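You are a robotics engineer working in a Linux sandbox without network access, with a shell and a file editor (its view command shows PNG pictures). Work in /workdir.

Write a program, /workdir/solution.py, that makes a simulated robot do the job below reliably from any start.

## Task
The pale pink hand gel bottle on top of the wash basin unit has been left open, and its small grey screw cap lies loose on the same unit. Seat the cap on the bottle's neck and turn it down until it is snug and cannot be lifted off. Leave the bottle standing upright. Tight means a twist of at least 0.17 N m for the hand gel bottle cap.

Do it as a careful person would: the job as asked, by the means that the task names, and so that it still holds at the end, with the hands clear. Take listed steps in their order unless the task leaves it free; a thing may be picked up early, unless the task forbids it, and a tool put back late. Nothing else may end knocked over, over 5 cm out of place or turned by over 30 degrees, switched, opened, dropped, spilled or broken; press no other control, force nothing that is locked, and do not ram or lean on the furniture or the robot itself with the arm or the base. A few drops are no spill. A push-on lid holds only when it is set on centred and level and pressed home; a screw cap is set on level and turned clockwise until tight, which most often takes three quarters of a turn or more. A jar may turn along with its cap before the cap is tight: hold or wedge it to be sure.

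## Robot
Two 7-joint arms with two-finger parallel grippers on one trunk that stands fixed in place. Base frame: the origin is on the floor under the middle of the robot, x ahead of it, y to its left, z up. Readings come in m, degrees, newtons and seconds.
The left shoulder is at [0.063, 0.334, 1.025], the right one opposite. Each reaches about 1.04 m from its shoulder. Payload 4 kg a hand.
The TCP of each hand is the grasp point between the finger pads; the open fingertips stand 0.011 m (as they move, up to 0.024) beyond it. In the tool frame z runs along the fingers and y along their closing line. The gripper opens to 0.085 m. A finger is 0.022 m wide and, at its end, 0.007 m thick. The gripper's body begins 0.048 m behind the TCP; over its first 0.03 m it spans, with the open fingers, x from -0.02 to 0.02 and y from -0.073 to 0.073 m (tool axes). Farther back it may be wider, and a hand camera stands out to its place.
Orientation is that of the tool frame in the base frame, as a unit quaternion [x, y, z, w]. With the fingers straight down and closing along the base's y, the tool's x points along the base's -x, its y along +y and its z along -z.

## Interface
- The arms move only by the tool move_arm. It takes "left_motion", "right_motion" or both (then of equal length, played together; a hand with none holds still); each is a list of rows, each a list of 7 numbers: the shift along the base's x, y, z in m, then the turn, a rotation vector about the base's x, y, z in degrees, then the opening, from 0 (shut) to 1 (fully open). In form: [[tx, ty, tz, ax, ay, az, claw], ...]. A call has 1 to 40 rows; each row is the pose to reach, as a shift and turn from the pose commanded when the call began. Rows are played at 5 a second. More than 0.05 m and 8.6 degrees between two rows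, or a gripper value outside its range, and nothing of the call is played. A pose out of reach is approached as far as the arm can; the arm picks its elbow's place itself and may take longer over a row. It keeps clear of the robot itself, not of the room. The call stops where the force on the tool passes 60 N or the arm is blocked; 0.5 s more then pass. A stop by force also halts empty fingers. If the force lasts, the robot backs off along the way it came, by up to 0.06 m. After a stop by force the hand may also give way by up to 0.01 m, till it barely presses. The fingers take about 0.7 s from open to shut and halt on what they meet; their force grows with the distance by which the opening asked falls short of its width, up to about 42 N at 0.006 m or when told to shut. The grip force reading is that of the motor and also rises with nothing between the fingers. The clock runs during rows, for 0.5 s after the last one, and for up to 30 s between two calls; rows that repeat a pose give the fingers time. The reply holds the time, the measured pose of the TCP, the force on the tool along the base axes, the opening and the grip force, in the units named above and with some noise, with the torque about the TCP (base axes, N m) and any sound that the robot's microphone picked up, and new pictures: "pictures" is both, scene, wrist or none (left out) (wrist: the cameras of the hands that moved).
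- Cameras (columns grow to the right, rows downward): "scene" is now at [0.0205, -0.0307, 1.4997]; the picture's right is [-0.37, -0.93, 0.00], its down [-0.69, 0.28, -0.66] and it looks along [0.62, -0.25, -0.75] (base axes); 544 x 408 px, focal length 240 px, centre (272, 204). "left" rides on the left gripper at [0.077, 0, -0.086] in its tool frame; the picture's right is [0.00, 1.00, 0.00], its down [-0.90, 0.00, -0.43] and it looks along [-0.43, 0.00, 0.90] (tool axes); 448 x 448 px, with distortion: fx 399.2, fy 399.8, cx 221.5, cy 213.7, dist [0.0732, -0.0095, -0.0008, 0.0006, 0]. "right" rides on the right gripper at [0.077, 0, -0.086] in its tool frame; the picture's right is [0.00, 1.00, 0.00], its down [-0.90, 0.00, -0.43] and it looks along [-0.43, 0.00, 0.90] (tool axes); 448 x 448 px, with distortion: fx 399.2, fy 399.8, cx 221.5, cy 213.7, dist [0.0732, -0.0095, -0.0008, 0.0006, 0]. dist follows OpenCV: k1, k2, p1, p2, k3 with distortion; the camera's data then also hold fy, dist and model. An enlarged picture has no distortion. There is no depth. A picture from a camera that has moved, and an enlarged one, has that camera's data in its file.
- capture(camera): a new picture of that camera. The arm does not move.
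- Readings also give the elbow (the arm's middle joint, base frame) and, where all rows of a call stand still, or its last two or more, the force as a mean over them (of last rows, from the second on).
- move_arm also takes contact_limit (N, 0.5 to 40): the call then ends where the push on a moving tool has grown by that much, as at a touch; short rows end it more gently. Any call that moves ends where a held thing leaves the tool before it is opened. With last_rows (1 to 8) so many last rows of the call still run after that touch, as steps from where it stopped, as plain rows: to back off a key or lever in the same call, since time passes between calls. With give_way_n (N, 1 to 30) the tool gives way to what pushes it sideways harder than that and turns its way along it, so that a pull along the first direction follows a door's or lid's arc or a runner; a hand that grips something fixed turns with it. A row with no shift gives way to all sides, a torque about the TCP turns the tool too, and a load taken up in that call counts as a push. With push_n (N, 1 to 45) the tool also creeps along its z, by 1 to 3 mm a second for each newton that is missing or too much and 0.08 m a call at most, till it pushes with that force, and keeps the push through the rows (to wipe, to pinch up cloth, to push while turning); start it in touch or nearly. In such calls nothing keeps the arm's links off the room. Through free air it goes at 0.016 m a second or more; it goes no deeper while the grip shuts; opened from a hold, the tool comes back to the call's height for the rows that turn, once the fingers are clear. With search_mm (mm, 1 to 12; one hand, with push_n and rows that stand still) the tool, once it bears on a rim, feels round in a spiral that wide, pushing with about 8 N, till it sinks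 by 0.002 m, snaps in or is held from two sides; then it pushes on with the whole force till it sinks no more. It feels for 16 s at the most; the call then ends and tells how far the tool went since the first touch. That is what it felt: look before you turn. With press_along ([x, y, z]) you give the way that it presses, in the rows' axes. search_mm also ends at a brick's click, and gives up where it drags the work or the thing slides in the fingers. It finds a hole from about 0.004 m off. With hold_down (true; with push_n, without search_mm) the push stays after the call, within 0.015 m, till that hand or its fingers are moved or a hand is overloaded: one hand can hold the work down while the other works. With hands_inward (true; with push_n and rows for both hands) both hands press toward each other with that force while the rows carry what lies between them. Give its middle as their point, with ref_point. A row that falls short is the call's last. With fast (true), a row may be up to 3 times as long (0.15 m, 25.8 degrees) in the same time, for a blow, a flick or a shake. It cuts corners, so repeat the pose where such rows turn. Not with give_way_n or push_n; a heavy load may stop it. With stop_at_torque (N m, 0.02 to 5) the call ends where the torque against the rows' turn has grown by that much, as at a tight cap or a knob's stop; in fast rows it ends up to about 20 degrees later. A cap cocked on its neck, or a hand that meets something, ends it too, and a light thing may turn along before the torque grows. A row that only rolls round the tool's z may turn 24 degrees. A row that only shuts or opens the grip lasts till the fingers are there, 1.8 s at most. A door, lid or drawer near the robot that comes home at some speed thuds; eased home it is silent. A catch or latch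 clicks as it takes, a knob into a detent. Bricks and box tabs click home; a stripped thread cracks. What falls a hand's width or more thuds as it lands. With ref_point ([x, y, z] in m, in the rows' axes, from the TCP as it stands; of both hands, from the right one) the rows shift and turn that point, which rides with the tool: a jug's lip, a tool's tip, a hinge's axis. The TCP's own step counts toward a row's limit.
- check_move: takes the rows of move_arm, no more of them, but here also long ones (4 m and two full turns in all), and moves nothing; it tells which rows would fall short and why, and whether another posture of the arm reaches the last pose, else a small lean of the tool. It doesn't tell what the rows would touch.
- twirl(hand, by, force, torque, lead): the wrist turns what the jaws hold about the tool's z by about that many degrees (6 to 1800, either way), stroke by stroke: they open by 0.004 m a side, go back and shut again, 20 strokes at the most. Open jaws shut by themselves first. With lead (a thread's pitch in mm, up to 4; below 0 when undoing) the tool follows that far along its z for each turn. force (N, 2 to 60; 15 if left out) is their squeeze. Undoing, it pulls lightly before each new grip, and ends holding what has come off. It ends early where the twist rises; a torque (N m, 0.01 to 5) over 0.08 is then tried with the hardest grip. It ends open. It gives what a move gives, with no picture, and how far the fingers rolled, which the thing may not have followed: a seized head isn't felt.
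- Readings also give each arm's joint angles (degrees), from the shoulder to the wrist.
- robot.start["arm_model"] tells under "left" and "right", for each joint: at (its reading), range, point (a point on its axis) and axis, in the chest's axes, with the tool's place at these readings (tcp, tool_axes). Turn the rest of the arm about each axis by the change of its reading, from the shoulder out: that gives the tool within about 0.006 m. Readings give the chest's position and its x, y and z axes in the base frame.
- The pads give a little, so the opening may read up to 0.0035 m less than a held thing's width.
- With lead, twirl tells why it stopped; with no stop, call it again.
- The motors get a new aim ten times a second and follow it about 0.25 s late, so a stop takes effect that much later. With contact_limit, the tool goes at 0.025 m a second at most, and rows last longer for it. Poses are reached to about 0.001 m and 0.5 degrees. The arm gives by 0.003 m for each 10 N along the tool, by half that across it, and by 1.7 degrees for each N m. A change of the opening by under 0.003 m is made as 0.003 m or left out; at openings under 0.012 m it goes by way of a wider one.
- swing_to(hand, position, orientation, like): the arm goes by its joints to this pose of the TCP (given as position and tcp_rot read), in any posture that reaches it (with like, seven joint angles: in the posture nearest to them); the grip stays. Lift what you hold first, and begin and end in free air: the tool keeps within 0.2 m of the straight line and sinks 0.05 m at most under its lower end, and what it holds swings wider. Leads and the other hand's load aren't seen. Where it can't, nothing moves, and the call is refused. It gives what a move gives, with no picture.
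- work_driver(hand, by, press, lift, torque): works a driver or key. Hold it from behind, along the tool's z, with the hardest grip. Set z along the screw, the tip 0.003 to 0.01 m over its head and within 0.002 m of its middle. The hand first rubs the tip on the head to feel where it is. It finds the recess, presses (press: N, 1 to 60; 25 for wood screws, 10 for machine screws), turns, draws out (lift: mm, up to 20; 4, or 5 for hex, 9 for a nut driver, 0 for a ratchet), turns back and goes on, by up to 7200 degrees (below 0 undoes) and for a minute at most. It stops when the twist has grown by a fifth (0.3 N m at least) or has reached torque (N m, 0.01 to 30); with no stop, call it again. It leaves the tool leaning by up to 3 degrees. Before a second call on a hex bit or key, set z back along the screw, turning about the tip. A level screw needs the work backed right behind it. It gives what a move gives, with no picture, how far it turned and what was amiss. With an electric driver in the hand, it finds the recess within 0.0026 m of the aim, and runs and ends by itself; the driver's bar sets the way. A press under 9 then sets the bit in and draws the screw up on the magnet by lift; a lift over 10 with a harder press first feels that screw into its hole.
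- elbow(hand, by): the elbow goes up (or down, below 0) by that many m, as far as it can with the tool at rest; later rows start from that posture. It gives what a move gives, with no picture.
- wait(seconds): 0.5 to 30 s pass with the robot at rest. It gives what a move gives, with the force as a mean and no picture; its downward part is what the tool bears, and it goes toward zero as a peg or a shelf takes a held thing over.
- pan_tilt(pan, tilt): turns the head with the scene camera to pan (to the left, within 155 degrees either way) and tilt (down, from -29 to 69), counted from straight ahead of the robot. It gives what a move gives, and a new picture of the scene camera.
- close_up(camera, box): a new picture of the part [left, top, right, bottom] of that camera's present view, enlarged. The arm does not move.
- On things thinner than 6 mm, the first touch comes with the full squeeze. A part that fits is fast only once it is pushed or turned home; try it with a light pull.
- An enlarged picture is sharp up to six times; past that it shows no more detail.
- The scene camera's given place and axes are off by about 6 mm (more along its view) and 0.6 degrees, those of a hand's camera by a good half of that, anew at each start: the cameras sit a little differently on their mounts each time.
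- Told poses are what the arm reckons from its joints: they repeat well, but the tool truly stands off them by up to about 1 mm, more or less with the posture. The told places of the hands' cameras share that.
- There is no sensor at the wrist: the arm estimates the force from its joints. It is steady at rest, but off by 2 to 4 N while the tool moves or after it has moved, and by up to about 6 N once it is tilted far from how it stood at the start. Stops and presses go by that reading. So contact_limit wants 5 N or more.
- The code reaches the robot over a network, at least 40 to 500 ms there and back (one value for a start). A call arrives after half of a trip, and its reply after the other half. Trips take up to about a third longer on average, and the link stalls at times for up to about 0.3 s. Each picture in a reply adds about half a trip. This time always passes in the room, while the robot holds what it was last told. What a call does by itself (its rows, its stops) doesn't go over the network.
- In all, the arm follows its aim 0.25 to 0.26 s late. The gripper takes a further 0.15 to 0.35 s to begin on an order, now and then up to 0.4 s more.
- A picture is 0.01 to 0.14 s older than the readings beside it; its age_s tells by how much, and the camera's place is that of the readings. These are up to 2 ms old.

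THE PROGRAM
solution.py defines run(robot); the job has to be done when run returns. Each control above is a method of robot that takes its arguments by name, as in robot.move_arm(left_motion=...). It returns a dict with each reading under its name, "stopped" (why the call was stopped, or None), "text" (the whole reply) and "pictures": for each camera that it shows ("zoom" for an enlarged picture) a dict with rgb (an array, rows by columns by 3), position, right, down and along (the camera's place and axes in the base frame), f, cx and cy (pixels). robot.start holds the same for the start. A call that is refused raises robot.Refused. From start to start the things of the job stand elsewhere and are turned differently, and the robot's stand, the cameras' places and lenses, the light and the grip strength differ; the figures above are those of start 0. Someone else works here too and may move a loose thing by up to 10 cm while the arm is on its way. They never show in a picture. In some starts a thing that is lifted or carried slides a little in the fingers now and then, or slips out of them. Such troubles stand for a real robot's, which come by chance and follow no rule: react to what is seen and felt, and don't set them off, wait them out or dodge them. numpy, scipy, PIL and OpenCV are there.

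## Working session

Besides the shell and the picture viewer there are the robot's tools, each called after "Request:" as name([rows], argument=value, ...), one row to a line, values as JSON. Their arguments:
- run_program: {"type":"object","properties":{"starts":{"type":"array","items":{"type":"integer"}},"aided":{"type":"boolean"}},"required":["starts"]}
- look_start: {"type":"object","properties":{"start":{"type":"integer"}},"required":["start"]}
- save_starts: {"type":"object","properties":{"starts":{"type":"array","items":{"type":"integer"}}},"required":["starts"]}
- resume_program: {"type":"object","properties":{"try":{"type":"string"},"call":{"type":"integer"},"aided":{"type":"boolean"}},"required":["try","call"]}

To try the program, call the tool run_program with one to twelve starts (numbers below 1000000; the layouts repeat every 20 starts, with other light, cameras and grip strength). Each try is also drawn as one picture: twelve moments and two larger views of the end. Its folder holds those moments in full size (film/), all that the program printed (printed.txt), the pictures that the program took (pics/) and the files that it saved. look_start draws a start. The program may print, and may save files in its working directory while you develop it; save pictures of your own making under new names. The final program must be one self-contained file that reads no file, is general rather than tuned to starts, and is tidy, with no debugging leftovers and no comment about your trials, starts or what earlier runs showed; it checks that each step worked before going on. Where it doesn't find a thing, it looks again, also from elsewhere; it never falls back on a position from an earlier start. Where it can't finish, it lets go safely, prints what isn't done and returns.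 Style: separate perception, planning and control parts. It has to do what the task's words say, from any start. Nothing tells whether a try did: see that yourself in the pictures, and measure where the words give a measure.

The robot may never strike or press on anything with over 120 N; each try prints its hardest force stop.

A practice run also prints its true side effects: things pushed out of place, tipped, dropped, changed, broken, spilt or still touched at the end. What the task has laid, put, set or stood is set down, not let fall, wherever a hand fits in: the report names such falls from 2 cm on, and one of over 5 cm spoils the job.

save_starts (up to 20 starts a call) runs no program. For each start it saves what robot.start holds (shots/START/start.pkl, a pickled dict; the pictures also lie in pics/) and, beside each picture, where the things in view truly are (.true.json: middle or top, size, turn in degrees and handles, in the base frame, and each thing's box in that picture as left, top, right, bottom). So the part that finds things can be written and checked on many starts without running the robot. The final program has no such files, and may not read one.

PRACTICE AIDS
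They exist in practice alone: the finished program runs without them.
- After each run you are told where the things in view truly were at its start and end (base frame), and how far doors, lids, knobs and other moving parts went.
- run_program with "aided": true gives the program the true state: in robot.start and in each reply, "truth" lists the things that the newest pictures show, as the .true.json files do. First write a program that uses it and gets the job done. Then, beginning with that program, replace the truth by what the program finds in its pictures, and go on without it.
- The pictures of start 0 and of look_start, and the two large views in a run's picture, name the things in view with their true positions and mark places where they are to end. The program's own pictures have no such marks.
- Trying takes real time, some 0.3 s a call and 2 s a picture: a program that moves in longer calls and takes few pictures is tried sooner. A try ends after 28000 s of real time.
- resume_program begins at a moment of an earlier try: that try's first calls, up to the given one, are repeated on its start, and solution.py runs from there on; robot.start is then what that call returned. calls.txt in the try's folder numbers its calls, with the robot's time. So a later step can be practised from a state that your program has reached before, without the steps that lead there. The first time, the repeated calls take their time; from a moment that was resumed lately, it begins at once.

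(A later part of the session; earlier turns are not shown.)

Request:
run_program(starts=[1,2,3,4,5,6,7,8,9,10,11,19], aided=true)

```text
start 1: the program ran to its end; ended at 96 s after 34 calls; force stops 0; side effects: sanitiser/cap tipped; picture: runs/006_start1/film.png
truly, at the start (base frame, m): hand gel bottle middle [0.669, 0.052, 0.894], turned 152.0 degrees; hand gel bottle cap middle [0.52, 0.045, 0.836], turned 180.0 degrees; hot basin tap middle [0.8, -0.175, 0.945], turned to 0.0 degrees (shut 0.0, open 150.0)
truly, at the end (base frame, m): hand gel bottle middle [0.668, 0.051, 0.895], turned 152.0 degrees; hand gel bottle cap middle [0.616, 0.072, 0.836], turned 8.0 degrees; night oil bottle cap middle [0.865, 0.041, 0.936], turned -80.0 degrees; night oil bottle middle [0.865, 0.041, 0.884], turned -80.0 degrees; yellow toothbrush button middle [0.915, -0.018, 0.95], slid to -0.0 (shut 0.0, open 0.003); nail brush middle [0.875, -0.049, 0.841], turned -100.0 degrees; electric toothbrush middle [0.93, -0.024, 0.96], turned -110.0 degrees; cleansing water bottle middle [0.95, 0.056, 0.92], turned -80.0 degrees; toothbrush beaker middle [0.915, -0.119, 0.881], turned -90.0 degrees; toothpaste tube middle [0.931, -0.131, 0.924], turned -90.0 degrees; mop middle [0.839, 0.277, 0.792], turned 179.0 degrees; basin plug middle [0.615, -0.352, 0.73], turned 180.0 degrees
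truly, parts that move: hot basin tap turns from 0 (shut) to 150 (open) degrees: 0 at the start, 0 to 0 on the way, 0 at the end; yellow toothbrush button slides from 0 (shut) to 3 (open) mm: -0 at the start, -0 to -0 on the way, -0 at the end
8949] F[1.6, -1.9, 2.2] Tz0.14 w0.0853 g0.0 | cap [0.601, 0.048, 1.016] y180.0 t0 rel[0.8, -0.6, -24.3] | b [0.669, 0.052, 0.894] y152.0 t0 |  
around   t 39.1 l[0.6691, 0.0517, 0.895] F[0.0, -1.6, 1.1] Tz0.18 w0.0853 g0.0 | cap [0.601, 0.048, 1.016] y180.0 t0 rel[0.8, -0.5, -24.3] | b [0.669, 0.052, 0.894] y152.0 t0 |  
hold     t 41.2 l[0.6687, 0.0514, 0.8952] F[-0.3, -2.1, 1.2] Tz0.4 w0.0552 g16.8 | cap [0.601, 0.048, 1.016] y180.0 t0 rel[0.8, -0.5, -24.2] | b [0.669, 0.051, 0.895] y151.0 t0 |  
high     t 42.1 r[0.6002, 0.0485, 1.0402] F[-0.8, 0.6, -0.6] Tz-0.16 w0.0304 g44.5 | cap [0.601, 0.048, 1.016] y180.0 t0 rel[0.8, -0.5, -24.2] | b [0.669, 0.051, 0.895] y151.0 t0 |  ['right hand out of reach, approached as far as the arm can: row 1 (row 1: joint 4 at its end (1 is at the shoulder); short by 0.01 m and 0.0 degrees)']
hover    t 43.0 r[0.6017, 0.0491, 1.0389] F[-0.3, 1.1, -1.5] Tz-0.14 w0.0304 g44.6 | cap [0.602, 0.048, 1.014] y180.0 t1 rel[0.3, -1.1, -24.9] | b [0.669, 0.051, 0.895] y151.0 t0 |  ['right hand out of reach, approached as far as the arm can: row 1 (row 1: joint 4 at its end (1 is at the shoulder); short by 0.007 m and 0.0 degrees)']
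down     t 45.7 r[0.6014, 0.0484, 1.0272] F[-0.1, -0.6, 0.4] Tz-0.07 w0.0304 g45.0 | cap [0.602, 0.048, 1.003] y180.0 t1 rel[0.6, -0.4, -24.2] | b [0.669, 0.051, 0.895] y151.0 t0 | stopped in row 9 (right hand): the force on the tool changed by as much as was asked; the  
search   t 62.0 r[0.6063, 0.0474, 1.0212] F[-0.5, -0.2, 0.8] Tz-0.1 w0.0304 g45.0 | cap [0.606, 0.047, 0.996] y178.0 t1 rel[-0.3, -0.4, -25.2] | b [0.669, 0.051, 0.895] y152.0 t0 | stopped in row 5 (right hand): it sank and bears again, or is held from two sides; the com ['the right tool went since the first touch: [0.0048, -0.0015, -0.0053]']
twirl    t 87.8 r[0.604, 0.0437, 1.0211] F[-1.3, 0.9, 1.2] Tz-0.08 w0.0 g35.8 | cap [0.624, 0.041, 0.923] y-67.0 t149 rel | b [0.669, 0.05, 0.895] y152.0 t0 | the grip shut on nothing ['fingers rolled: 300.0', 'strokes: 2']
up       t 93.0 r[0.6053, 0.0445, 1.049] F[-0.6, 1.0, -1.2] Tz-0.13 w0.0595 g0.0 | cap [0.622, 0.041, 0.922] y-66.0 t158 rel | b [0.668, 0.05, 0.895] y152.0 t1 |  ['right hand out of reach, approached as far as the arm can: row 3 (row 3: joint 4, 6 at its end (1 is at the shoulder); short by 0.017 m and 2.0 degrees)']
end      t 96.0 l[0.5486, 0.0512, 0.9101] F[1.9, -1.3, 0.6] Tz0.08 w0.0853 g0.0 | cap [0.616, 0.072, 0.836] y8.0 t180 rel | b [0.668, 0.051, 0.895] y152.0 t0 |

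start 2: the program ran to its end; ended at 121 s after 34 calls; force stops 0; side effects: sanitiser/cap tipped; sanitiser/cap was dropped, not set down; picture: runs/006_start2/film.png
truly, at the start (base frame, m): hand gel bottle middle [0.722, 0.008, 0.894], turned -167.0 degrees; hand gel bottle cap middle [0.57, -0.005, 0.836], turned -180.0 degrees; washing machine start button middle [0.464, 0.408, 0.76], slid to -0.0 (shut 0.0, open 0.002)
truly, at the end (base frame, m): 
truly, parts that move: washing machine start button slides from 0 (shut) to 2 (open) mm: -0 at the start, -0 to -0 on the way, -0 at the end; hot basin tap turns from 0 (shut) to 150 (open) degrees: 0 at the start, 0 to 0 on the way, 0 at the end; yellow toothbrush button slides from 0 (shut) to 3 (open) mm: -0 at the start, -0 to -0 on the way, -0 at the end
078, 0.8953] F[5.7, 3.0, 0.5] Tz-0.22 w0.0853 g0.1 | cap [0.631, 0.0, 1.019] y-180.0 t0 rel[-0.1, -0.1, -20.9] | b [0.722, 0.008, 0.894] y-167.0 t0 |  
around   t 39.4 l[0.7218, 0.0079, 0.8943] F[5.0, 3.4, -0.1] Tz-0.15 w0.0853 g0.1 | cap [0.631, 0.0, 1.019] y-180.0 t0 rel[-0.2, -0.1, -20.7] | b [0.722, 0.008, 0.894] y-167.0 t0 |  
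hold     t 41.6 l[0.7217, 0.0079, 0.8953] F[4.1, 3.9, -0.8] Tz-0.33 w0.0556 g17.4 | cap [0.631, 0.0, 1.019] y-180.0 t0 rel[-0.1, -0.1, -20.6] | b [0.722, 0.008, 0.895] y-167.0 t0 |  
high     t 42.5 r[0.6318, -0.0002, 1.0397] F[-0.7, -1.8, 1.5] Tz0.04 w0.0304 g31.6 | cap [0.632, 0.0, 1.019] y-180.0 t0 rel[0.2, 0.2, -20.7] | b [0.722, 0.008, 0.895] y-167.0 t0 |  ['right hand out of reach, approached as far as the arm can: row 1 (row 1: joint 4 at its end (1 is at the shoulder); short by 0.008 m and 0.0 degrees)']
hover    t 43.5 r[0.6332, -0.0008, 1.0379] F[-1.0, -1.8, 0.6] Tz-0.04 w0.0304 g31.9 | cap [0.633, -0.001, 1.017] y-180.0 t0 rel[-0.2, -0.2, -20.9] | b [0.722, 0.008, 0.895] y-167.0 t0 |  ['right hand out of reach, approached as far as the arm can: row 1 (row 1: joint 4 at its end (1 is at the shoulder); short by 0.007 m and 0.0 degrees)']
down     t 46.0 r[0.6332, -0.001, 1.0307] F[0.2, 0.4, 1.9] Tz0.23 w0.0304 g31.3 | cap [0.633, -0.001, 1.01] y-180.0 t0 rel[-0.2, 0.0, -20.7] | b [0.722, 0.008, 0.895] y-168.0 t0 | stopped in row 8 (right hand): the force on the tool changed by as much as was asked; the  
search   t 63.3 r[0.6335, 0.0041, 1.0284] F[-3.8, -5.4, 10.8] Tz0.18 w0.0304 g31.6 | cap [0.633, 0.004, 1.008] y-180.0 t1 rel[-0.5, -0.1, -20.4] | b [0.723, 0.009, 0.895] y-169.0 t1 |  ['the right tool went since the first touch: [0.001, 0.0042, -0.0015]']
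twirl    t111.9 r[0.6286, 0.0098, 1.0251] F[0.6, 0.7, 1.6] Tz0.12 w0.0 g26.2 | cap [0.633, 0.004, 1.008] y-180.0 t1 rel[4.4, -5.8, -17.1] | b [0.723, 0.009, 0.895] y-169.0 t1 | the grip shut on nothing ['heard: thud', 'fingers rolled: 480.0', 'strokes: 3']
up       t117.6 r[0.6272, 0.009, 1.046] F[-0.8, 0.1, -0.8] Tz-0.23 w0.0601 g0.1 | cap [0.633, 0.004, 1.008] y-180.0 t1 rel[5.8, -5.0, -38.0] | b [0.723, 0.009, 0.895] y-169.0 t1 |  ['right hand out of reach, approached as far as the arm can: row 2 (row 2: joint 4, 6 at its end (1 is at the shoulder); short by 0.009 m and 1.0 degrees)']
end      t121.2 l[0.6015, 0.0083, 0.9108] F[6.5, 1.7, -1.4] Tz-0.04 w0.0848 g0.1 | cap [0.633, 0.004, 1.008] y-180.0 t1 rel[6.0, -5.1, -37.7] | b [0.723, 0.009, 0.895] y-169.0 t1 |

start 3: the program ran to its end; ended at 88 s after 34 calls; force stops 0; side effects: none; picture: runs/006_start3/film.png
truly, at the start (base frame, m): hand gel bottle middle [0.605, 0.058, 0.894], turned -172.0 degrees; hand gel bottle cap middle [0.52, 0.045, 0.836], turned -180.0 degrees; hot basin tap middle [0.8, -0.175, 0.945], turned to 0.0 degrees (shut 0.0, open 150.0)
truly, at the end (base frame, m): hand gel bottle middle [0.605, 0.057, 0.895], turned -172.0 degrees; hand gel bottle cap middle [0.605, 0.057, 0.957], turned -91.0 degrees; night oil bottle cap middle [0.865, 0.042, 0.936], turned -80.0 degrees; night oil bottle middle [0.865, 0.042, 0.884], turned -80.0 degrees; hot basin tap middle [0.8, -0.175, 0.945], turned to 0.0 degrees (shut 0.0, open 150.0); yellow toothbrush button middle [0.915, -0.018, 0.95], slid to -0.0 (shut 0.0, open 0.003); nail brush middle [0.875, -0.049, 0.841], turned -100.0 degrees; electric toothbrush middle [0.93, -0.023, 0.96], turned -110.0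 degrees; cleansing water bottle middle [0.95, 0.056, 0.92], turned -80.0 degrees; toothbrush beaker middle [0.915, -0.118, 0.881], turned -90.0 degrees; toothpaste tube middle [0.931, -0.13, 0.924], turned -90.0 degrees; mop middle [0.839, 0.277, 0.792], turned 179.0 degrees
truly, parts that move: hot basin tap turns from 0 (shut) to 150 (open) degrees: 0 at the start, 0 to 0 on the way, 0 at the end; yellow toothbrush button slides from 0 (shut) to 3 (open) mm: -0 at the start, -0 to -0 on the way, -0 at the end
.505, 0.0572, 0.9099] F[-1.7, 0.3, -0.3] Tz-0.34 w0.0851 g0.1 | cap [0.595, 0.056, 1.016] y180.0 t0 rel[-0.2, -0.1, -24.2] | b [0.605, 0.058, 0.894] y-172.0 t0 |  
pre2     t 38.6 l[0.5447, 0.0589, 0.8947] F[-2.8, -1.9, -0.5] Tz0.15 w0.0851 g0.0 | cap [0.595, 0.056, 1.016] y180.0 t0 rel[0.0, -0.2, -24.2] | b [0.605, 0.058, 0.894] y-172.0 t0 |  
around   t 40.2 l[0.6056, 0.0582, 0.8954] F[-1.8, 1.3, -1.8] Tz-0.46 w0.0851 g0.0 | cap [0.595, 0.056, 1.016] y180.0 t0 rel[-0.1, -0.1, -24.3] | b [0.605, 0.058, 0.894] y-172.0 t0 |  
hold     t 41.7 l[0.6042, 0.0581, 0.8956] F[-4.8, 0.3, 0.2] Tz-0.31 w0.0551 g20.0 | cap [0.595, 0.056, 1.016] y180.0 t0 rel[0.0, -0.1, -24.2] | b [0.605, 0.057, 0.895] y-172.0 t0 |  
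high     t 42.5 r[0.595, 0.0562, 1.0407] F[1.0, -0.5, 0.9] Tz-0.16 w0.0304 g32.1 | cap [0.595, 0.056, 1.017] y180.0 t0 rel[0.0, -0.2, -23.7] | b [0.605, 0.057, 0.895] y-172.0 t0 |  ['right hand out of reach, approached as far as the arm can: row 1 (row 1: joint 4 at its end (1 is at the shoulder); short by 0.005 m and 0.0 degrees)']
hover    t 44.1 r[0.605, 0.0569, 0.9962] F[0.9, -1.0, 1.1] Tz0.09 w0.0304 g31.8 | cap [0.605, 0.057, 0.972] y179.0 t0 rel[0.0, 0.1, -24.2] | b [0.605, 0.057, 0.895] y-172.0 t0 |  
down     t 46.9 r[0.6052, 0.057, 0.9837] F[1.0, -0.7, 0.9] Tz0.04 w0.0304 g31.7 | cap [0.605, 0.057, 0.96] y179.0 t0 rel[-0.2, 0.0, -23.7] | b [0.605, 0.057, 0.895] y-172.0 t0 | stopped in row 9 (right hand): the force on the tool changed by as much as was asked; the  
search   t 64.0 r[0.6047, 0.0566, 0.9837] F[3.6, 0.1, 8.5] Tz-0.16 w0.0304 g32.2 | cap [0.605, 0.057, 0.96] y179.0 t1 rel[0.3, 0.4, -23.7] | b [0.605, 0.057, 0.895] y-172.0 t0 |  ['the right tool went since the first touch: [-0.0003, -0.0004, 0.0]']
twirl    t 83.5 r[0.6043, 0.057, 0.9814] F[1.2, -0.5, 0.8] Tz-0.03 w0.0452 g0.0 | cap [0.605, 0.057, 0.957] y-91.0 t0 rel[0.7, 0.0, -24.4] | b [0.605, 0.057, 0.895] y-172.0 t0 | the twist at the wrist rose to the torque asked for ['fingers rolled: 271.0', 'strokes: 3']
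up       t 85.0 r[0.6046, 0.0565, 1.028] F[1.7, -1.0, -0.1] Tz-0.19 w0.0591 g0.0 | cap [0.605, 0.057, 0.957] y-91.0 t0 rel | b [0.605, 0.057, 0.895] y-172.0 t0 |  ['right hand out of reach, approached as far as the arm can: row 4 (row 4: joint 4 at its end (1 is at the shoulder); short by 0.013 m and 0.0 degrees)']
end      t 88.0 l[0.4844, 0.057, 0.9099] F[-3.3, -0.9, 0.7] Tz-0.01 w0.0851 g0.2 | cap [0.605, 0.057, 0.957] y-91.0 t0 rel | b [0.605, 0.057, 0.895] y-172.0 t0 |

start 4: the program ran to its end; ended at 81 s after 34 calls; force stops 0; side effects: sanitiser/cap on the floor; picture: runs/006_start4/film.png
truly, at the start (base frame, m): hand gel bottle middle [0.671, 0.001, 0.894], turned 161.0 degrees; hand gel bottle cap middle [0.57, -0.005, 0.836], turned -180.0 degrees
truly, at the end (base frame, m): hand gel bottle middle [0.669, 0.001, 0.895], turned 161.0 degrees; night oil bottle cap middle [0.915, -0.008, 0.936], turned -80.0 degrees; night oil bottle middle [0.915, -0.008, 0.884], turned -80.0 degrees; hot basin tap middle [0.85, -0.225, 0.945], turned to 0.0 degrees (shut 0.0, open 150.0); yellow toothbrush button middle [0.965, -0.068, 0.95], slid to -0.0 (shut 0.0, open 0.003); nail brush middle [0.925, -0.099, 0.841], turned -100.0 degrees; electric toothbrush middle [0.98, -0.073, 0.96], turned -110.0 degrees; cleansing water bottle middle [1.0, 0.006, 0.92], turned -80.0 degrees; toothbrush beaker middle [0.965, -0.168, 0.881], turned -90.0 degrees; toothpaste tube middle [0.981, -0.18, 0.924], turned -90.0 degrees; mop middle [0.889, 0.227, 0.792], turned 179.0 degrees
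truly, parts that move: hot basin tap turns from 0 (shut) to 150 (open) degrees: 0 at the start, 0 to 0 on the way, 0 at the end; yellow toothbrush button slides from 0 (shut) to 3 (open) mm: -0 at the start, -0 to -0 on the way, -0 at the end
.9091] F[1.1, -1.9, 1.0] Tz0.43 w0.085 g0.1 | cap [0.632, -0.002, 1.02] y-180.0 t1 rel[-0.6, -0.3, -20.7] | b [0.671, 0.001, 0.894] y161.0 t0 |  
pre2     t 36.9 l[0.6107, 0.0008, 0.8959] F[1.0, 0.1, 1.7] Tz0.13 w0.085 g0.0 | cap [0.632, -0.002, 1.02] y-180.0 t1 rel[-0.6, -0.2, -20.8] | b [0.671, 0.001, 0.894] y161.0 t0 |  
around   t 38.5 l[0.671, 0.001, 0.895] F[0.1, 2.3, 3.0] Tz-0.18 w0.085 g0.0 | cap [0.632, -0.002, 1.02] y-180.0 t1 rel[-0.6, -0.2, -20.8] | b [0.671, 0.001, 0.894] y161.0 t0 |  
hold     t 40.5 l[0.6711, 0.0012, 0.8951] F[-0.3, 2.9, 3.3] Tz-0.38 w0.0562 g11.8 | cap [0.632, -0.002, 1.02] y-180.0 t0 rel[-0.6, -0.2, -20.7] | b [0.671, 0.001, 0.895] y161.0 t0 |  
high     t 41.3 r[0.6335, -0.0013, 1.039] F[-1.2, -0.3, 1.0] Tz0.04 w0.0304 g21.3 | cap [0.633, -0.001, 1.018] y-180.0 t0 rel[-0.5, 0.3, -21.0] | b [0.671, 0.001, 0.895] y161.0 t0 |  ['right hand out of reach, approached as far as the arm can: row 1 (row 1: joint 4 at its end (1 is at the shoulder); short by 0.009 m and 0.0 degrees)']
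hover    t 45.4 r[0.6448, -0.002, 1.0237] F[-0.3, -0.4, -0.4] Tz-0.1 w0.0304 g20.9 | cap [0.645, -0.002, 1.003] y-180.0 t1 rel[0.2, 0.0, -20.7] | b [0.671, 0.001, 0.895] y161.0 t0 |  ['right hand out of reach, approached as far as the arm can: row 3 (row 3: joint 4 at its end (1 is at the shoulder); short by 0.011 m and 0.0 degrees)']
down     t 47.9 r[0.6443, -0.0022, 1.006] F[-0.4, 0.2, 1.1] Tz-0.06 w0.0304 g20.8 | cap [0.644, -0.002, 0.985] y-180.0 t1 rel[-0.3, 0.2, -21.0] | b [0.671, 0.001, 0.895] y161.0 t0 |  
search   t 58.4 r[0.6294, -0.0035, 0.9456] F[-0.3, 0.5, 2.1] Tz-0.11 w0.0304 g20.7 | cap [0.629, -0.004, 0.925] y180.0 t0 rel[-0.4, -0.5, -20.6] | b [0.671, 0.001, 0.895] y161.0 t0 | stopped in row 5 (right hand): it sank and bears again, or is held from two sides; the com ['the right tool went since the first touch: [-0.015, -0.002, -0.0439]']
twirl    t 75.9 r[0.6297, 0.0045, 0.9517] F[-2.9, -0.5, 1.2] Tz0.15 w0.0452 g0.1 | cap [0.63, 0.005, 0.921] y74.0 t30 rel[0.3, 0.5, -30.7] | b [0.672, 0.0, 0.895] y161.0 t3 | the twist at the wrist rose to the torque asked for ['fingers rolled: 83.0', 'strokes: 2']
up       t 77.4 r[0.6306, 0.0036, 1.0121] F[-0.6, -0.4, -0.5] Tz-0.13 w0.0601 g0.1 | cap [0.629, 0.005, 0.921] y74.0 t30 rel | b [0.671, 0.001, 0.895] y161.0 t2 |  
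end      t 80.7 l[0.5509, 0.0007, 0.9109] F[1.5, 0.4, 2.4] Tz-0.05 w0.085 g0.0 | cap [0.629, 0.005, 0.921] y74.0 t30 rel | b [0.669, 0.001, 0.895] y161.0 t0 |  ['heard: thud']

start 5: the program ran to its end; ended at 87 s after 34 calls; force stops 0; side effects: none; picture: runs/006_start5/film.png
truly, at the start (base frame, m): hand gel bottle middle [0.638, 0.002, 0.894], turned 92.0 degrees; hand gel bottle cap middle [0.52, -0.005, 0.836], turned -180.0 degrees; hot basin tap middle [0.8, -0.225, 0.945], turned to 0.0 degrees (shut 0.0, open 150.0)
truly, at the end (base frame, m): hand gel bottle middle [0.637, 0.001, 0.895], turned 82.0 degrees; hand gel bottle cap middle [0.637, 0.001, 0.957], turned -98.0 degrees; night oil bottle cap middle [0.865, -0.008, 0.936], turned -80.0 degrees; night oil bottle middle [0.865, -0.008, 0.884], turned -80.0 degrees; hot basin tap middle [0.8, -0.225, 0.945], turned to 0.0 degrees (shut 0.0, open 150.0); yellow toothbrush button middle [0.915, -0.068, 0.95], slid to -0.0 (shut 0.0, open 0.003); nail brush middle [0.875, -0.099, 0.841], turned -100.0 degrees; electric toothbrush middle [0.93, -0.073, 0.96], turned -110.0 degrees; cleansing water bottle middle [0.95, 0.006, 0.92], turned -80.0 degrees; toothbrush beaker middle [0.915, -0.168, 0.881], turned -90.0 degrees; toothpaste tube middle [0.931, -0.18, 0.924], turned -90.0 degrees; mop middle [0.839, 0.227, 0.792], turned 179.0 degrees
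truly, parts that move: hot basin tap turns from 0 (shut) to 150 (open) degrees: 0 at the start, 0 to 0 on the way, 0 at the end; yellow toothbrush button slides from 0 (shut) to 3 (open) mm: -0 at the start, -0 to -0 on the way, -0 at the end
-0.11 w0.0304 g30.3 | cap [0.63, 0.001, 1.016] y180.0 t0 rel[-0.2, -0.6, -24.1] | b [0.638, 0.002, 0.894] y92.0 t0 |  ['right hand out of reach, approached as far as the arm can: row 6 (row 6: joint 4 at its end (1 is at the shoulder); short by 0.008 m and 0.0 degrees)']
pre      t 33.1 l[0.5382, 0.002, 0.9098] F[0.2, 3.0, 1.4] Tz-0.11 w0.0851 g0.1 | cap [0.63, 0.001, 1.016] y-180.0 t0 rel[-0.4, -0.6, -24.5] | b [0.638, 0.002, 0.894] y92.0 t0 |  
pre2     t 34.1 l[0.5785, 0.0029, 0.8949] F[0.2, 3.1, 1.1] Tz-0.18 w0.0851 g0.1 | cap [0.63, 0.001, 1.016] y180.0 t0 rel[-0.3, -0.6, -24.4] | b [0.638, 0.002, 0.894] y92.0 t0 |  
around   t 35.5 l[0.6375, 0.0019, 0.895] F[0.5, 1.8, 1.8] Tz0.02 w0.0851 g0.1 | cap [0.63, 0.001, 1.016] y180.0 t0 rel[-0.3, -0.5, -24.5] | b [0.638, 0.002, 0.894] y92.0 t0 |  
hold     t 37.6 l[0.6372, 0.0014, 0.8951] F[0.4, 1.7, 2.1] Tz0.06 w0.0556 g16.2 | cap [0.63, 0.001, 1.016] y180.0 t0 rel[-0.4, -0.6, -24.4] | b [0.638, 0.0, 0.895] y91.0 t0 |  
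high     t 38.4 r[0.6304, 0.0015, 1.0404] F[0.7, -1.1, 0.3] Tz0.07 w0.0304 g29.7 | cap [0.63, 0.001, 1.016] y180.0 t0 rel[-0.4, -0.5, -24.4] | b [0.638, 0.0, 0.895] y91.0 t0 |  ['right hand out of reach, approached as far as the arm can: row 1 (row 1: joint 4 at its end (1 is at the shoulder); short by 0.007 m and 0.0 degrees)']
hover    t 40.0 r[0.6391, -0.0003, 0.9974] F[0.6, 0.1, 0.4] Tz0.22 w0.0304 g29.8 | cap [0.639, 0.0, 0.973] y180.0 t0 rel[-0.1, 0.3, -24.4] | b [0.638, 0.0, 0.895] y91.0 t0 |  
down     t 42.4 r[0.6386, 0.0001, 0.9839] F[0.3, -1.3, 5.0] Tz0.05 w0.0304 g30.2 | cap [0.639, 0.0, 0.96] y180.0 t0 rel[0.4, -0.1, -23.9] | b [0.638, 0.0, 0.895] y91.0 t0 |  
search   t 59.2 r[0.6381, -0.0001, 0.9839] F[1.3, 2.0, 6.5] Tz-0.27 w0.0304 g29.8 | cap [0.638, 0.0, 0.96] y180.0 t0 rel[-0.1, 0.1, -23.9] | b [0.639, 0.0, 0.895] y91.0 t0 |  ['the right tool went since the first touch: [-0.0004, -0.0003, 0.0]']
twirl    t 78.8 r[0.6377, -0.0005, 0.981] F[0.7, 0.0, -1.0] Tz-0.1 w0.0455 g0.1 | cap [0.637, 0.0, 0.957] y-98.0 t0 rel[-0.7, 0.5, -24.0] | b [0.637, 0.001, 0.895] y82.0 t0 | the twist at the wrist rose to the torque asked for ['fingers rolled: 271.0', 'strokes: 3']
up       t 83.4 r[0.6363, -0.0022, 1.0403] F[0.7, -0.1, -1.3] Tz-0.34 w0.0595 g0.1 | cap [0.637, 0.0, 0.957] y-98.0 t0 rel | b [0.637, 0.0, 0.895] y82.0 t0 |  
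end      t 86.5 l[0.5181, 0.0005, 0.9101] F[1.1, 1.9, 1.6] Tz-0.02 w0.0851 g0.1 | cap [0.637, 0.001, 0.957] y-98.0 t0 rel | b [0.637, 0.001, 0.895] y82.0 t0 |

start 6: the program ran to its end; ended at 122 s after 34 calls; force stops 0; side effects: sanitiser/cap tipped; picture: runs/006_start6/film.png
truly, at the start (base frame, m): hand gel bottle middle [0.671, 0.002, 0.894], turned -84.0 degrees; hand gel bottle cap middle [0.57, -0.005, 0.836], turned -180.0 degrees
truly, at the end (base frame, m): 
truly, parts that move: hot basin tap turns from 0 (shut) to 150 (open) degrees: 0 at the start, 0 to 0 on the way, 0 at the end; yellow toothbrush button slides from 0 (shut) to 3 (open) mm: -0 at the start, -0 to -0 on the way, -0 at the end
6.0 l[0.5705, 0.002, 0.91] F[1.6, 1.1, -1.3] Tz-0.17 w0.0851 g0.0 | cap [0.632, -0.001, 1.017] y-180.0 t0 rel[0.0, 0.0, -23.5] | b [0.671, 0.002, 0.894] y-84.0 t0 |  
pre2     t 37.2 l[0.6121, 0.002, 0.8951] F[0.1, 0.4, -0.3] Tz-0.14 w0.0851 g0.0 | cap [0.632, -0.001, 1.017] y180.0 t0 rel[0.0, 0.0, -23.5] | b [0.671, 0.002, 0.894] y-84.0 t0 |  
around   t 38.8 l[0.67, 0.0026, 0.8947] F[2.1, 0.2, -1.0] Tz0.09 w0.0851 g0.0 | cap [0.632, -0.001, 1.017] y-180.0 t0 rel[0.0, 0.0, -23.5] | b [0.671, 0.002, 0.894] y-84.0 t0 |  
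hold     t 40.5 l[0.6703, 0.0018, 0.8953] F[1.6, 0.1, -1.2] Tz0.03 w0.0557 g13.3 | cap [0.632, -0.001, 1.016] y-180.0 t0 rel[0.0, 0.0, -24.4] | b [0.671, 0.002, 0.895] y-84.0 t0 |  
high     t 41.4 r[0.6328, -0.0013, 1.0404] F[0.8, -1.0, 0.5] Tz-0.07 w0.0304 g38.1 | cap [0.633, -0.002, 1.016] y-180.0 t0 rel[0.2, -0.7, -24.4] | b [0.671, 0.002, 0.895] y-84.0 t0 |  ['right hand out of reach, approached as far as the arm can: row 1 (row 1: joint 4 at its end (1 is at the shoulder); short by 0.009 m and 0.0 degrees)']
hover    t 44.8 r[0.6433, -0.0013, 1.0245] F[-0.8, -2.3, -1.8] Tz0.02 w0.0304 g37.6 | cap [0.643, -0.001, 1.0] y-180.0 t0 rel[-0.3, 0.3, -24.5] | b [0.671, 0.002, 0.895] y-84.0 t0 |  ['right hand out of reach, approached as far as the arm can: row 3 (row 3: joint 4 at its end (1 is at the shoulder); short by 0.01 m and 0.0 degrees)']
down     t 47.6 r[0.6428, -0.0008, 1.0065] F[-1.0, -2.6, 0.3] Tz0.04 w0.0304 g38.0 | cap [0.643, -0.001, 0.987] y-180.0 t0 rel[0.2, -0.2, -19.5] | b [0.671, 0.002, 0.895] y-84.0 t0 |  
search   t 55.3 r[0.6298, -0.0035, 0.9457] F[-0.4, -2.0, 0.3] Tz0.06 w0.0304 g37.4 | cap [0.63, -0.004, 0.926] y180.0 t0 rel[0.2, -0.5, -19.7] | b [0.671, 0.002, 0.895] y-84.0 t0 | stopped in row 5 (right hand): it sank and bears again, or is held from two sides; the com ['the right tool went since the first touch: [-0.0127, -0.0027, -0.0209]']
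twirl    t116.3 r[0.6333, -0.0494, 0.9626] F[-0.1, -2.7, 0.1] Tz-0.14 w0.0 g22.3 | cap [0.63, -0.004, 0.926] y180.0 t0 rel[-3.3, 45.4, -36.6] | b [0.671, 0.002, 0.895] y-84.0 t0 | the grip shut on nothing ['heard: thud', 'fingers rolled: 114.0', 'strokes: 3']
up       t118.1 r[0.6329, -0.0493, 1.0214] F[-1.6, -2.6, -1.1] Tz-0.08 w0.0592 g0.0 | cap [0.63, -0.004, 0.926] y180.0 t0 rel | b [0.671, 0.002, 0.895] y-84.0 t0 |  
end      t121.4 l[0.5509, 0.002, 0.91] F[2.6, -0.4, -0.5] Tz0.06 w0.0851 g0.1 | cap [0.63, -0.004, 0.926] y180.0 t0 rel | b [0.671, 0.002, 0.895] y-84.0 t0 |

start 7: the program ran to its end; ended at 91 s after 34 calls; force stops 0; side effects: none; picture: runs/006_start7/film.png
truly, at the start (base frame, m): hand gel bottle middle [0.638, 0.003, 0.894], turned -127.0 degrees; hand gel bottle cap middle [0.52, -0.005, 0.836], turned 180.0 degrees
truly, at the end (base frame, m): hand gel bottle middle [0.635, 0.002, 0.895], turned -136.0 degrees; hand gel bottle cap middle [0.635, 0.002, 0.957], turned -99.0 degrees; night oil bottle cap middle [0.865, -0.009, 0.936], turned -80.0 degrees; night oil bottle middle [0.865, -0.009, 0.884], turned -80.0 degrees; yellow toothbrush button middle [0.915, -0.068, 0.95], slid to -0.0 (shut 0.0, open 0.003); nail brush middle [0.875, -0.099, 0.841], turned -100.0 degrees; electric toothbrush middle [0.93, -0.074, 0.96], turned -110.0 degrees; cleansing water bottle middle [0.95, 0.006, 0.92], turned -80.0 degrees; toothbrush beaker middle [0.915, -0.169, 0.881], turned -90.0 degrees; toothpaste tube middle [0.931, -0.181, 0.924], turned -90.0 degrees; mop middle [0.839, 0.227, 0.792], turned 179.0 degrees
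truly, parts that move: hot basin tap turns from 0 (shut) to 150 (open) degrees: 0 at the start, 0 to 0 on the way, 0 at the end; yellow toothbrush button slides from 0 (shut) to 3 (open) mm: -0 at the start, -0 to -0 on the way, -0 at the end
8, 0.0027, 0.9097] F[0.2, -0.1, 0.5] Tz-0.05 w0.0851 g0.0 | cap [0.63, 0.003, 1.016] y180.0 t0 rel[-0.4, 0.0, -23.9] | b [0.638, 0.003, 0.894] y-127.0 t0 |  
pre2     t 37.2 l[0.5777, 0.0035, 0.8952] F[-0.9, 0.7, -1.7] Tz-0.12 w0.0851 g0.0 | cap [0.63, 0.003, 1.016] y180.0 t0 rel[0.0, -0.3, -24.1] | b [0.638, 0.003, 0.894] y-127.0 t0 |  
around   t 38.8 l[0.6383, 0.0033, 0.8952] F[-2.6, 0.1, -0.3] Tz-0.05 w0.0851 g0.0 | cap [0.63, 0.003, 1.016] y180.0 t0 rel[0.0, -0.3, -24.0] | b [0.638, 0.003, 0.894] y-127.0 t0 |  
hold     t 41.1 l[0.6383, 0.0033, 0.8955] F[-2.5, 0.0, 0.0] Tz0.0 w0.056 g13.1 | cap [0.63, 0.003, 1.016] y180.0 t0 rel[0.0, -0.3, -24.0] | b [0.638, 0.003, 0.895] y-128.0 t0 |  
high     t 42.0 r[0.6312, 0.0026, 1.0396] F[-1.3, -1.1, 0.4] Tz-0.27 w0.0304 g23.2 | cap [0.631, 0.003, 1.015] y180.0 t0 rel[-0.2, 0.4, -24.6] | b [0.638, 0.003, 0.895] y-128.0 t0 |  ['right hand out of reach, approached as far as the arm can: row 1 (row 1: joint 4 at its end (1 is at the shoulder); short by 0.007 m and 0.0 degrees)']
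hover    t 43.7 r[0.6381, 0.0026, 0.9975] F[-1.5, 1.7, -1.0] Tz-0.26 w0.0304 g23.1 | cap [0.638, 0.002, 0.973] y180.0 t0 rel[-0.1, -0.6, -24.5] | b [0.638, 0.003, 0.895] y-128.0 t0 |  
down     t 46.5 r[0.6383, 0.0029, 0.9838] F[-1.4, 0.1, 0.9] Tz-0.08 w0.0304 g22.8 | cap [0.638, 0.003, 0.96] y180.0 t0 rel[-0.3, 0.1, -23.8] | b [0.638, 0.002, 0.895] y-128.0 t0 | stopped in row 9 (right hand): the force on the tool changed by as much as was asked; the  
search   t 63.6 r[0.6375, 0.003, 0.9838] F[-1.2, 0.4, 6.7] Tz-0.21 w0.0304 g22.8 | cap [0.638, 0.003, 0.96] y179.0 t0 rel[0.5, 0.0, -23.8] | b [0.638, 0.002, 0.895] y-127.0 t0 |  ['the right tool went since the first touch: [-0.0004, 0.0003, 0.0]']
twirl    t 83.5 r[0.6365, 0.0018, 0.9803] F[-0.9, 1.2, -0.8] Tz-0.19 w0.0454 g0.0 | cap [0.636, 0.002, 0.957] y-99.0 t0 rel[-0.5, 0.2, -23.3] | b [0.635, 0.002, 0.895] y-136.0 t0 | the twist at the wrist rose to the torque asked for ['fingers rolled: 272.0', 'strokes: 3']
up       t 87.8 r[0.6348, 0.0009, 1.032] F[-2.2, 1.3, -1.8] Tz-0.23 w0.0595 g0.0 | cap [0.636, 0.002, 0.957] y-99.0 t0 rel | b [0.635, 0.002, 0.895] y-136.0 t0 |  ['right hand out of reach, approached as far as the arm can: row 4 (row 4: joint 4, 6 at its end (1 is at the shoulder); short by 0.009 m and 0.0 degrees)']
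end      t 91.2 l[0.5179, 0.0036, 0.91] F[-0.8, 0.3, -1.5] Tz-0.12 w0.0848 g0.0 | cap [0.635, 0.002, 0.957] y-99.0 t0 rel | b [0.635, 0.002, 0.895] y-136.0 t0 |

start 8: the program ran to its end; ended at 97 s after 34 calls; force stops 0; side effects: sanitiser/cap tipped; picture: runs/006_start8/film.png
truly, at the start (base frame, m): hand gel bottle middle [0.667, 0.053, 0.894], turned -53.0 degrees; hand gel bottle cap middle [0.52, 0.045, 0.836], turned 180.0 degrees
truly, at the end (base frame, m): hand gel bottle middle [0.667, 0.053, 0.895], turned -52.0 degrees; night oil bottle cap middle [0.865, 0.041, 0.936], turned -80.0 degrees; night oil bottle middle [0.865, 0.041, 0.884], turned -80.0 degrees; hot basin tap middle [0.8, -0.175, 0.945], turned to 0.0 degrees (shut 0.0, open 150.0); nail brush middle [0.875, -0.049, 0.841], turned -100.0 degrees; yellow toothbrush button middle [0.915, -0.018, 0.95], slid to -0.0 (shut 0.0, open 0.003); electric toothbrush middle [0.93, -0.024, 0.96], turned -110.0 degrees; mop middle [0.839, 0.277, 0.792], turned 179.0 degrees; cleansing water bottle middle [0.95, 0.056, 0.92], turned -80.0 degrees; toothbrush beaker middle [0.915, -0.119, 0.881], turned -90.0 degrees; toothpaste tube middle [0.931, -0.131, 0.924], turned -90.0 degrees
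truly, parts that move: hot basin tap turns from 0 (shut) to 150 (open) degrees: 0 at the start, 0 to 0 on the way, 0 at the end; yellow toothbrush button slides from 0 (shut) to 3 (open) mm: -0 at the start, -0 to -0 on the way, -0 at the end
ees)']
pre      t 39.0 l[0.5673, 0.0536, 0.9101] F[2.5, -0.1, 1.4] Tz-0.19 w0.0852 g0.1 | cap [0.6, 0.049, 1.016] y-180.0 t0 rel[-0.5, -0.3, -23.7] | b [0.667, 0.053, 0.894] y-53.0 t0 |  
pre2     t 40.0 l[0.607, 0.0525, 0.8945] F[1.4, -1.3, 2.0] Tz-0.08 w0.0852 g0.1 | cap [0.6, 0.049, 1.015] y-180.0 t0 rel[-0.5, -0.3, -24.5] | b [0.667, 0.053, 0.894] y-53.0 t0 |  
around   t 41.6 l[0.6674, 0.053, 0.8951] F[2.5, -0.2, 0.3] Tz-0.09 w0.0852 g0.1 | cap [0.6, 0.049, 1.016] y-180.0 t0 rel[-0.4, -0.3, -23.8] | b [0.667, 0.053, 0.894] y-53.0 t0 |  
hold     t 43.4 l[0.6669, 0.0528, 0.8961] F[2.0, -0.5, 0.7] Tz-0.12 w0.0553 g26.1 | cap [0.6, 0.049, 1.016] y-180.0 t0 rel[-0.4, -0.3, -23.7] | b [0.667, 0.053, 0.895] y-52.0 t0 |  
high     t 44.2 r[0.6004, 0.0493, 1.0397] F[-0.3, -0.4, 1.2] Tz-0.03 w0.0304 g42.6 | cap [0.6, 0.049, 1.016] y-180.0 t0 rel[-0.4, -0.3, -23.7] | b [0.667, 0.053, 0.895] y-52.0 t0 |  ['right hand out of reach, approached as far as the arm can: row 1 (row 1: joint 4 at its end (1 is at the shoulder); short by 0.01 m and 0.0 degrees)']
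hover    t 45.0 r[0.6014, 0.0493, 1.0384] F[-0.7, -0.5, 1.7] Tz0.03 w0.0304 g43.0 | cap [0.601, 0.049, 1.014] y-180.0 t0 rel[-0.4, -0.3, -24.4] | b [0.667, 0.053, 0.895] y-52.0 t0 |  ['right hand out of reach, approached as far as the arm can: row 1 (row 1: joint 4 at its end (1 is at the shoulder); short by 0.009 m and 0.0 degrees)']
down     t 47.9 r[0.6008, 0.0495, 1.0268] F[-1.3, -0.7, 1.8] Tz-0.18 w0.0304 g43.1 | cap [0.6, 0.049, 1.003] y-180.0 t0 rel[-0.8, -0.5, -23.8] | b [0.667, 0.053, 0.895] y-52.0 t0 | stopped in row 9 (right hand): the force on the tool changed by as much as was asked; the  
search   t 65.0 r[0.6024, 0.0487, 1.021] F[3.1, -0.3, 7.4] Tz-0.05 w0.0304 g43.1 | cap [0.602, 0.049, 0.997] y176.0 t1 rel[-0.4, 0.3, -24.0] | b [0.666, 0.053, 0.895] y-52.0 t2 |  ['the right tool went since the first touch: [0.0014, -0.0006, -0.0045]']
twirl    t 92.4 r[0.5464, 0.0337, 1.0174] F[-0.9, -0.5, 0.8] Tz0.02 w0.0 g34.7 | cap [0.602, 0.049, 0.997] y176.0 t1 rel | b [0.667, 0.053, 0.895] y-52.0 t0 | the grip shut on nothing ['heard: thud, thud', 'fingers rolled: 270.0', 'strokes: 2']
up       t 94.0 r[0.5463, 0.0338, 1.0776] F[-0.9, 0.4, 1.8] Tz-0.05 w0.0592 g0.1 | cap [0.602, 0.049, 0.997] y176.0 t1 rel | b [0.667, 0.053, 0.895] y-52.0 t0 |  
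end      t 97.1 l[0.5469, 0.0528, 0.9102] F[1.4, -0.8, 2.7] Tz-0.11 w0.0852 g0.0 | cap [0.602, 0.049, 0.997] y176.0 t1 rel | b [0.667, 0.053, 0.895] y-52.0 t0 |

start 9: the program ran to its end; ended at 101 s after 34 calls; force stops 0; side effects: sanitiser/cap tipped; sanitiser/cap is still touched; picture: runs/006_start9/film.png
truly, at the start (base frame, m): hand gel bottle middle [0.666, 0.006, 0.894], turned -70.0 degrees; hand gel bottle cap middle [0.57, -0.005, 0.836], turned 180.0 degrees; washing machine start button middle [0.464, 0.408, 0.76], slid to -0.0 (shut 0.0, open 0.002)
truly, at the end (base frame, m): hand gel bottle middle [0.666, 0.007, 0.895], turned -68.0 degrees; hand gel bottle cap middle [0.494, 0.054, 0.938], turned 56.0 degrees; night oil bottle cap middle [0.915, -0.009, 0.936], turned -80.0 degrees; night oil bottle middle [0.915, -0.009, 0.884], turned -80.0 degrees; hot basin tap middle [0.85, -0.225, 0.945], turned to 0.0 degrees (shut 0.0, open 150.0); yellow toothbrush button middle [0.965, -0.068, 0.95], slid to -0.0 (shut 0.0, open 0.003); nail brush middle [0.925, -0.099, 0.841], turned -100.0 degrees; electric toothbrush middle [0.98, -0.074, 0.96], turned -110.0 degrees; cleansing water bottle middle [1.0, 0.006, 0.92], turned -80.0 degrees; toothbrush beaker middle [0.965, -0.169, 0.881], turned -90.0 degrees; toothpaste tube middle [0.981, -0.181, 0.924], turned -90.0 degrees; mop middle [0.889, 0.227, 0.792], turned 179.0 degrees
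truly, parts that move: washing machine start button slides from 0 (shut) to 2 (open) mm: -0 at the start, -0 to -0 on the way, -0 at the end; hot basin tap turns from 0 (shut) to 150 (open) degrees: 0 at the start, 0 to 0 on the way, 0 at the end; yellow toothbrush button slides from 0 (shut) to 3 (open) mm: -0 at the start, -0 to -0 on the way, -0 at the end
[0.5656, 0.0064, 0.9093] F[3.4, 2.2, 1.5] Tz-0.13 w0.0852 g0.1 | cap [0.63, 0.002, 1.016] y180.0 t0 rel[-0.1, 0.3, -24.2] | b [0.666, 0.006, 0.894] y-70.0 t0 |  
pre2     t 38.5 l[0.6064, 0.0054, 0.8952] F[1.4, 1.1, 2.0] Tz-0.09 w0.0852 g0.1 | cap [0.63, 0.002, 1.016] y180.0 t0 rel[-0.1, 0.3, -24.2] | b [0.666, 0.006, 0.894] y-70.0 t0 |  
around   t 40.0 l[0.6659, 0.0066, 0.895] F[1.9, 0.0, 2.5] Tz0.01 w0.0852 g0.0 | cap [0.63, 0.002, 1.016] y180.0 t0 rel[-0.1, 0.4, -24.2] | b [0.666, 0.006, 0.894] y-70.0 t0 |  
hold     t 42.2 l[0.6657, 0.0063, 0.8952] F[1.9, -0.1, 3.0] Tz0.04 w0.056 g13.1 | cap [0.63, 0.002, 1.016] y180.0 t0 rel[-0.1, 0.4, -24.1] | b [0.666, 0.006, 0.895] y-70.0 t0 |  
high     t 43.1 r[0.6311, 0.0014, 1.0397] F[-1.5, 1.1, 1.3] Tz0.02 w0.0304 g21.3 | cap [0.631, 0.001, 1.016] y180.0 t0 rel[-0.1, -0.4, -23.7] | b [0.666, 0.006, 0.895] y-70.0 t0 |  ['right hand out of reach, approached as far as the arm can: row 1 (row 1: joint 4 at its end (1 is at the shoulder); short by 0.008 m and 0.0 degrees)']
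hover    t 47.1 r[0.6409, 0.0023, 1.0248] F[-0.6, 1.0, 0.2] Tz0.02 w0.0304 g21.6 | cap [0.641, 0.002, 1.001] y180.0 t1 rel[0.1, -0.3, -23.8] | b [0.666, 0.006, 0.895] y-70.0 t0 |  ['right hand out of reach, approached as far as the arm can: row 3 (row 3: joint 4 at its end (1 is at the shoulder); short by 0.01 m and 0.0 degrees)']
down     t 49.6 r[0.641, 0.002, 1.0067] F[-0.8, 0.4, 0.7] Tz0.1 w0.0304 g21.7 | cap [0.641, 0.002, 0.983] y180.0 t1 rel[0.0, 0.0, -23.7] | b [0.666, 0.006, 0.895] y-70.0 t0 |  
search   t 67.6 r[0.6415, 0.0012, 0.9915] F[-1.1, 2.1, 9.4] Tz-0.01 w0.0304 g21.5 | cap [0.642, 0.002, 0.968] y-179.0 t6 rel[0.5, 0.8, -23.5] | b [0.667, 0.006, 0.895] y-68.0 t0 |  ['the right tool went since the first touch: [0.0003, -0.0008, -0.0012]']
twirl    t 92.8 r[0.6486, 0.0085, 0.9899] F[-1.6, 1.0, 1.1] Tz0.1 w0.0 g17.6 | cap [0.623, 0.045, 0.922] y42.0 t132 rel | b [0.666, 0.006, 0.895] y-68.0 t0 | the grip shut on nothing ['fingers rolled: 148.0', 'strokes: 2']
up       t 98.0 r[0.6469, 0.0068, 1.0117] F[-1.3, 0.6, -1.1] Tz-0.07 w0.0592 g0.0 | cap [0.623, 0.045, 0.922] y42.0 t132 rel | b [0.666, 0.006, 0.895] y-68.0 t0 |  ['right hand out of reach, approached as far as the arm can: row 2 (row 2: joint 4 at its end (1 is at the shoulder); short by 0.009 m and 0.0 degrees)']
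end      t101.1 l[0.5451, 0.0063, 0.9103] F[0.0, 0.1, 3.0] Tz0.02 w0.0852 g0.0 | cap [0.494, 0.054, 0.938] y56.0 t133 rel | b [0.666, 0.007, 0.895] y-68.0 t0 |

start 10: the program ran to its end; ended at 94 s after 34 calls; force stops 0; side effects: sanitiser/cap tipped; picture: runs/006_start10/film.png
truly, at the start (base frame, m): hand gel bottle middle [0.632, 0.049, 0.894], turned -170.0 degrees; hand gel bottle cap middle [0.52, 0.045, 0.836], turned 180.0 degrees; hot basin tap middle [0.8, -0.175, 0.945], turned to 0.0 degrees (shut 0.0, open 150.0)
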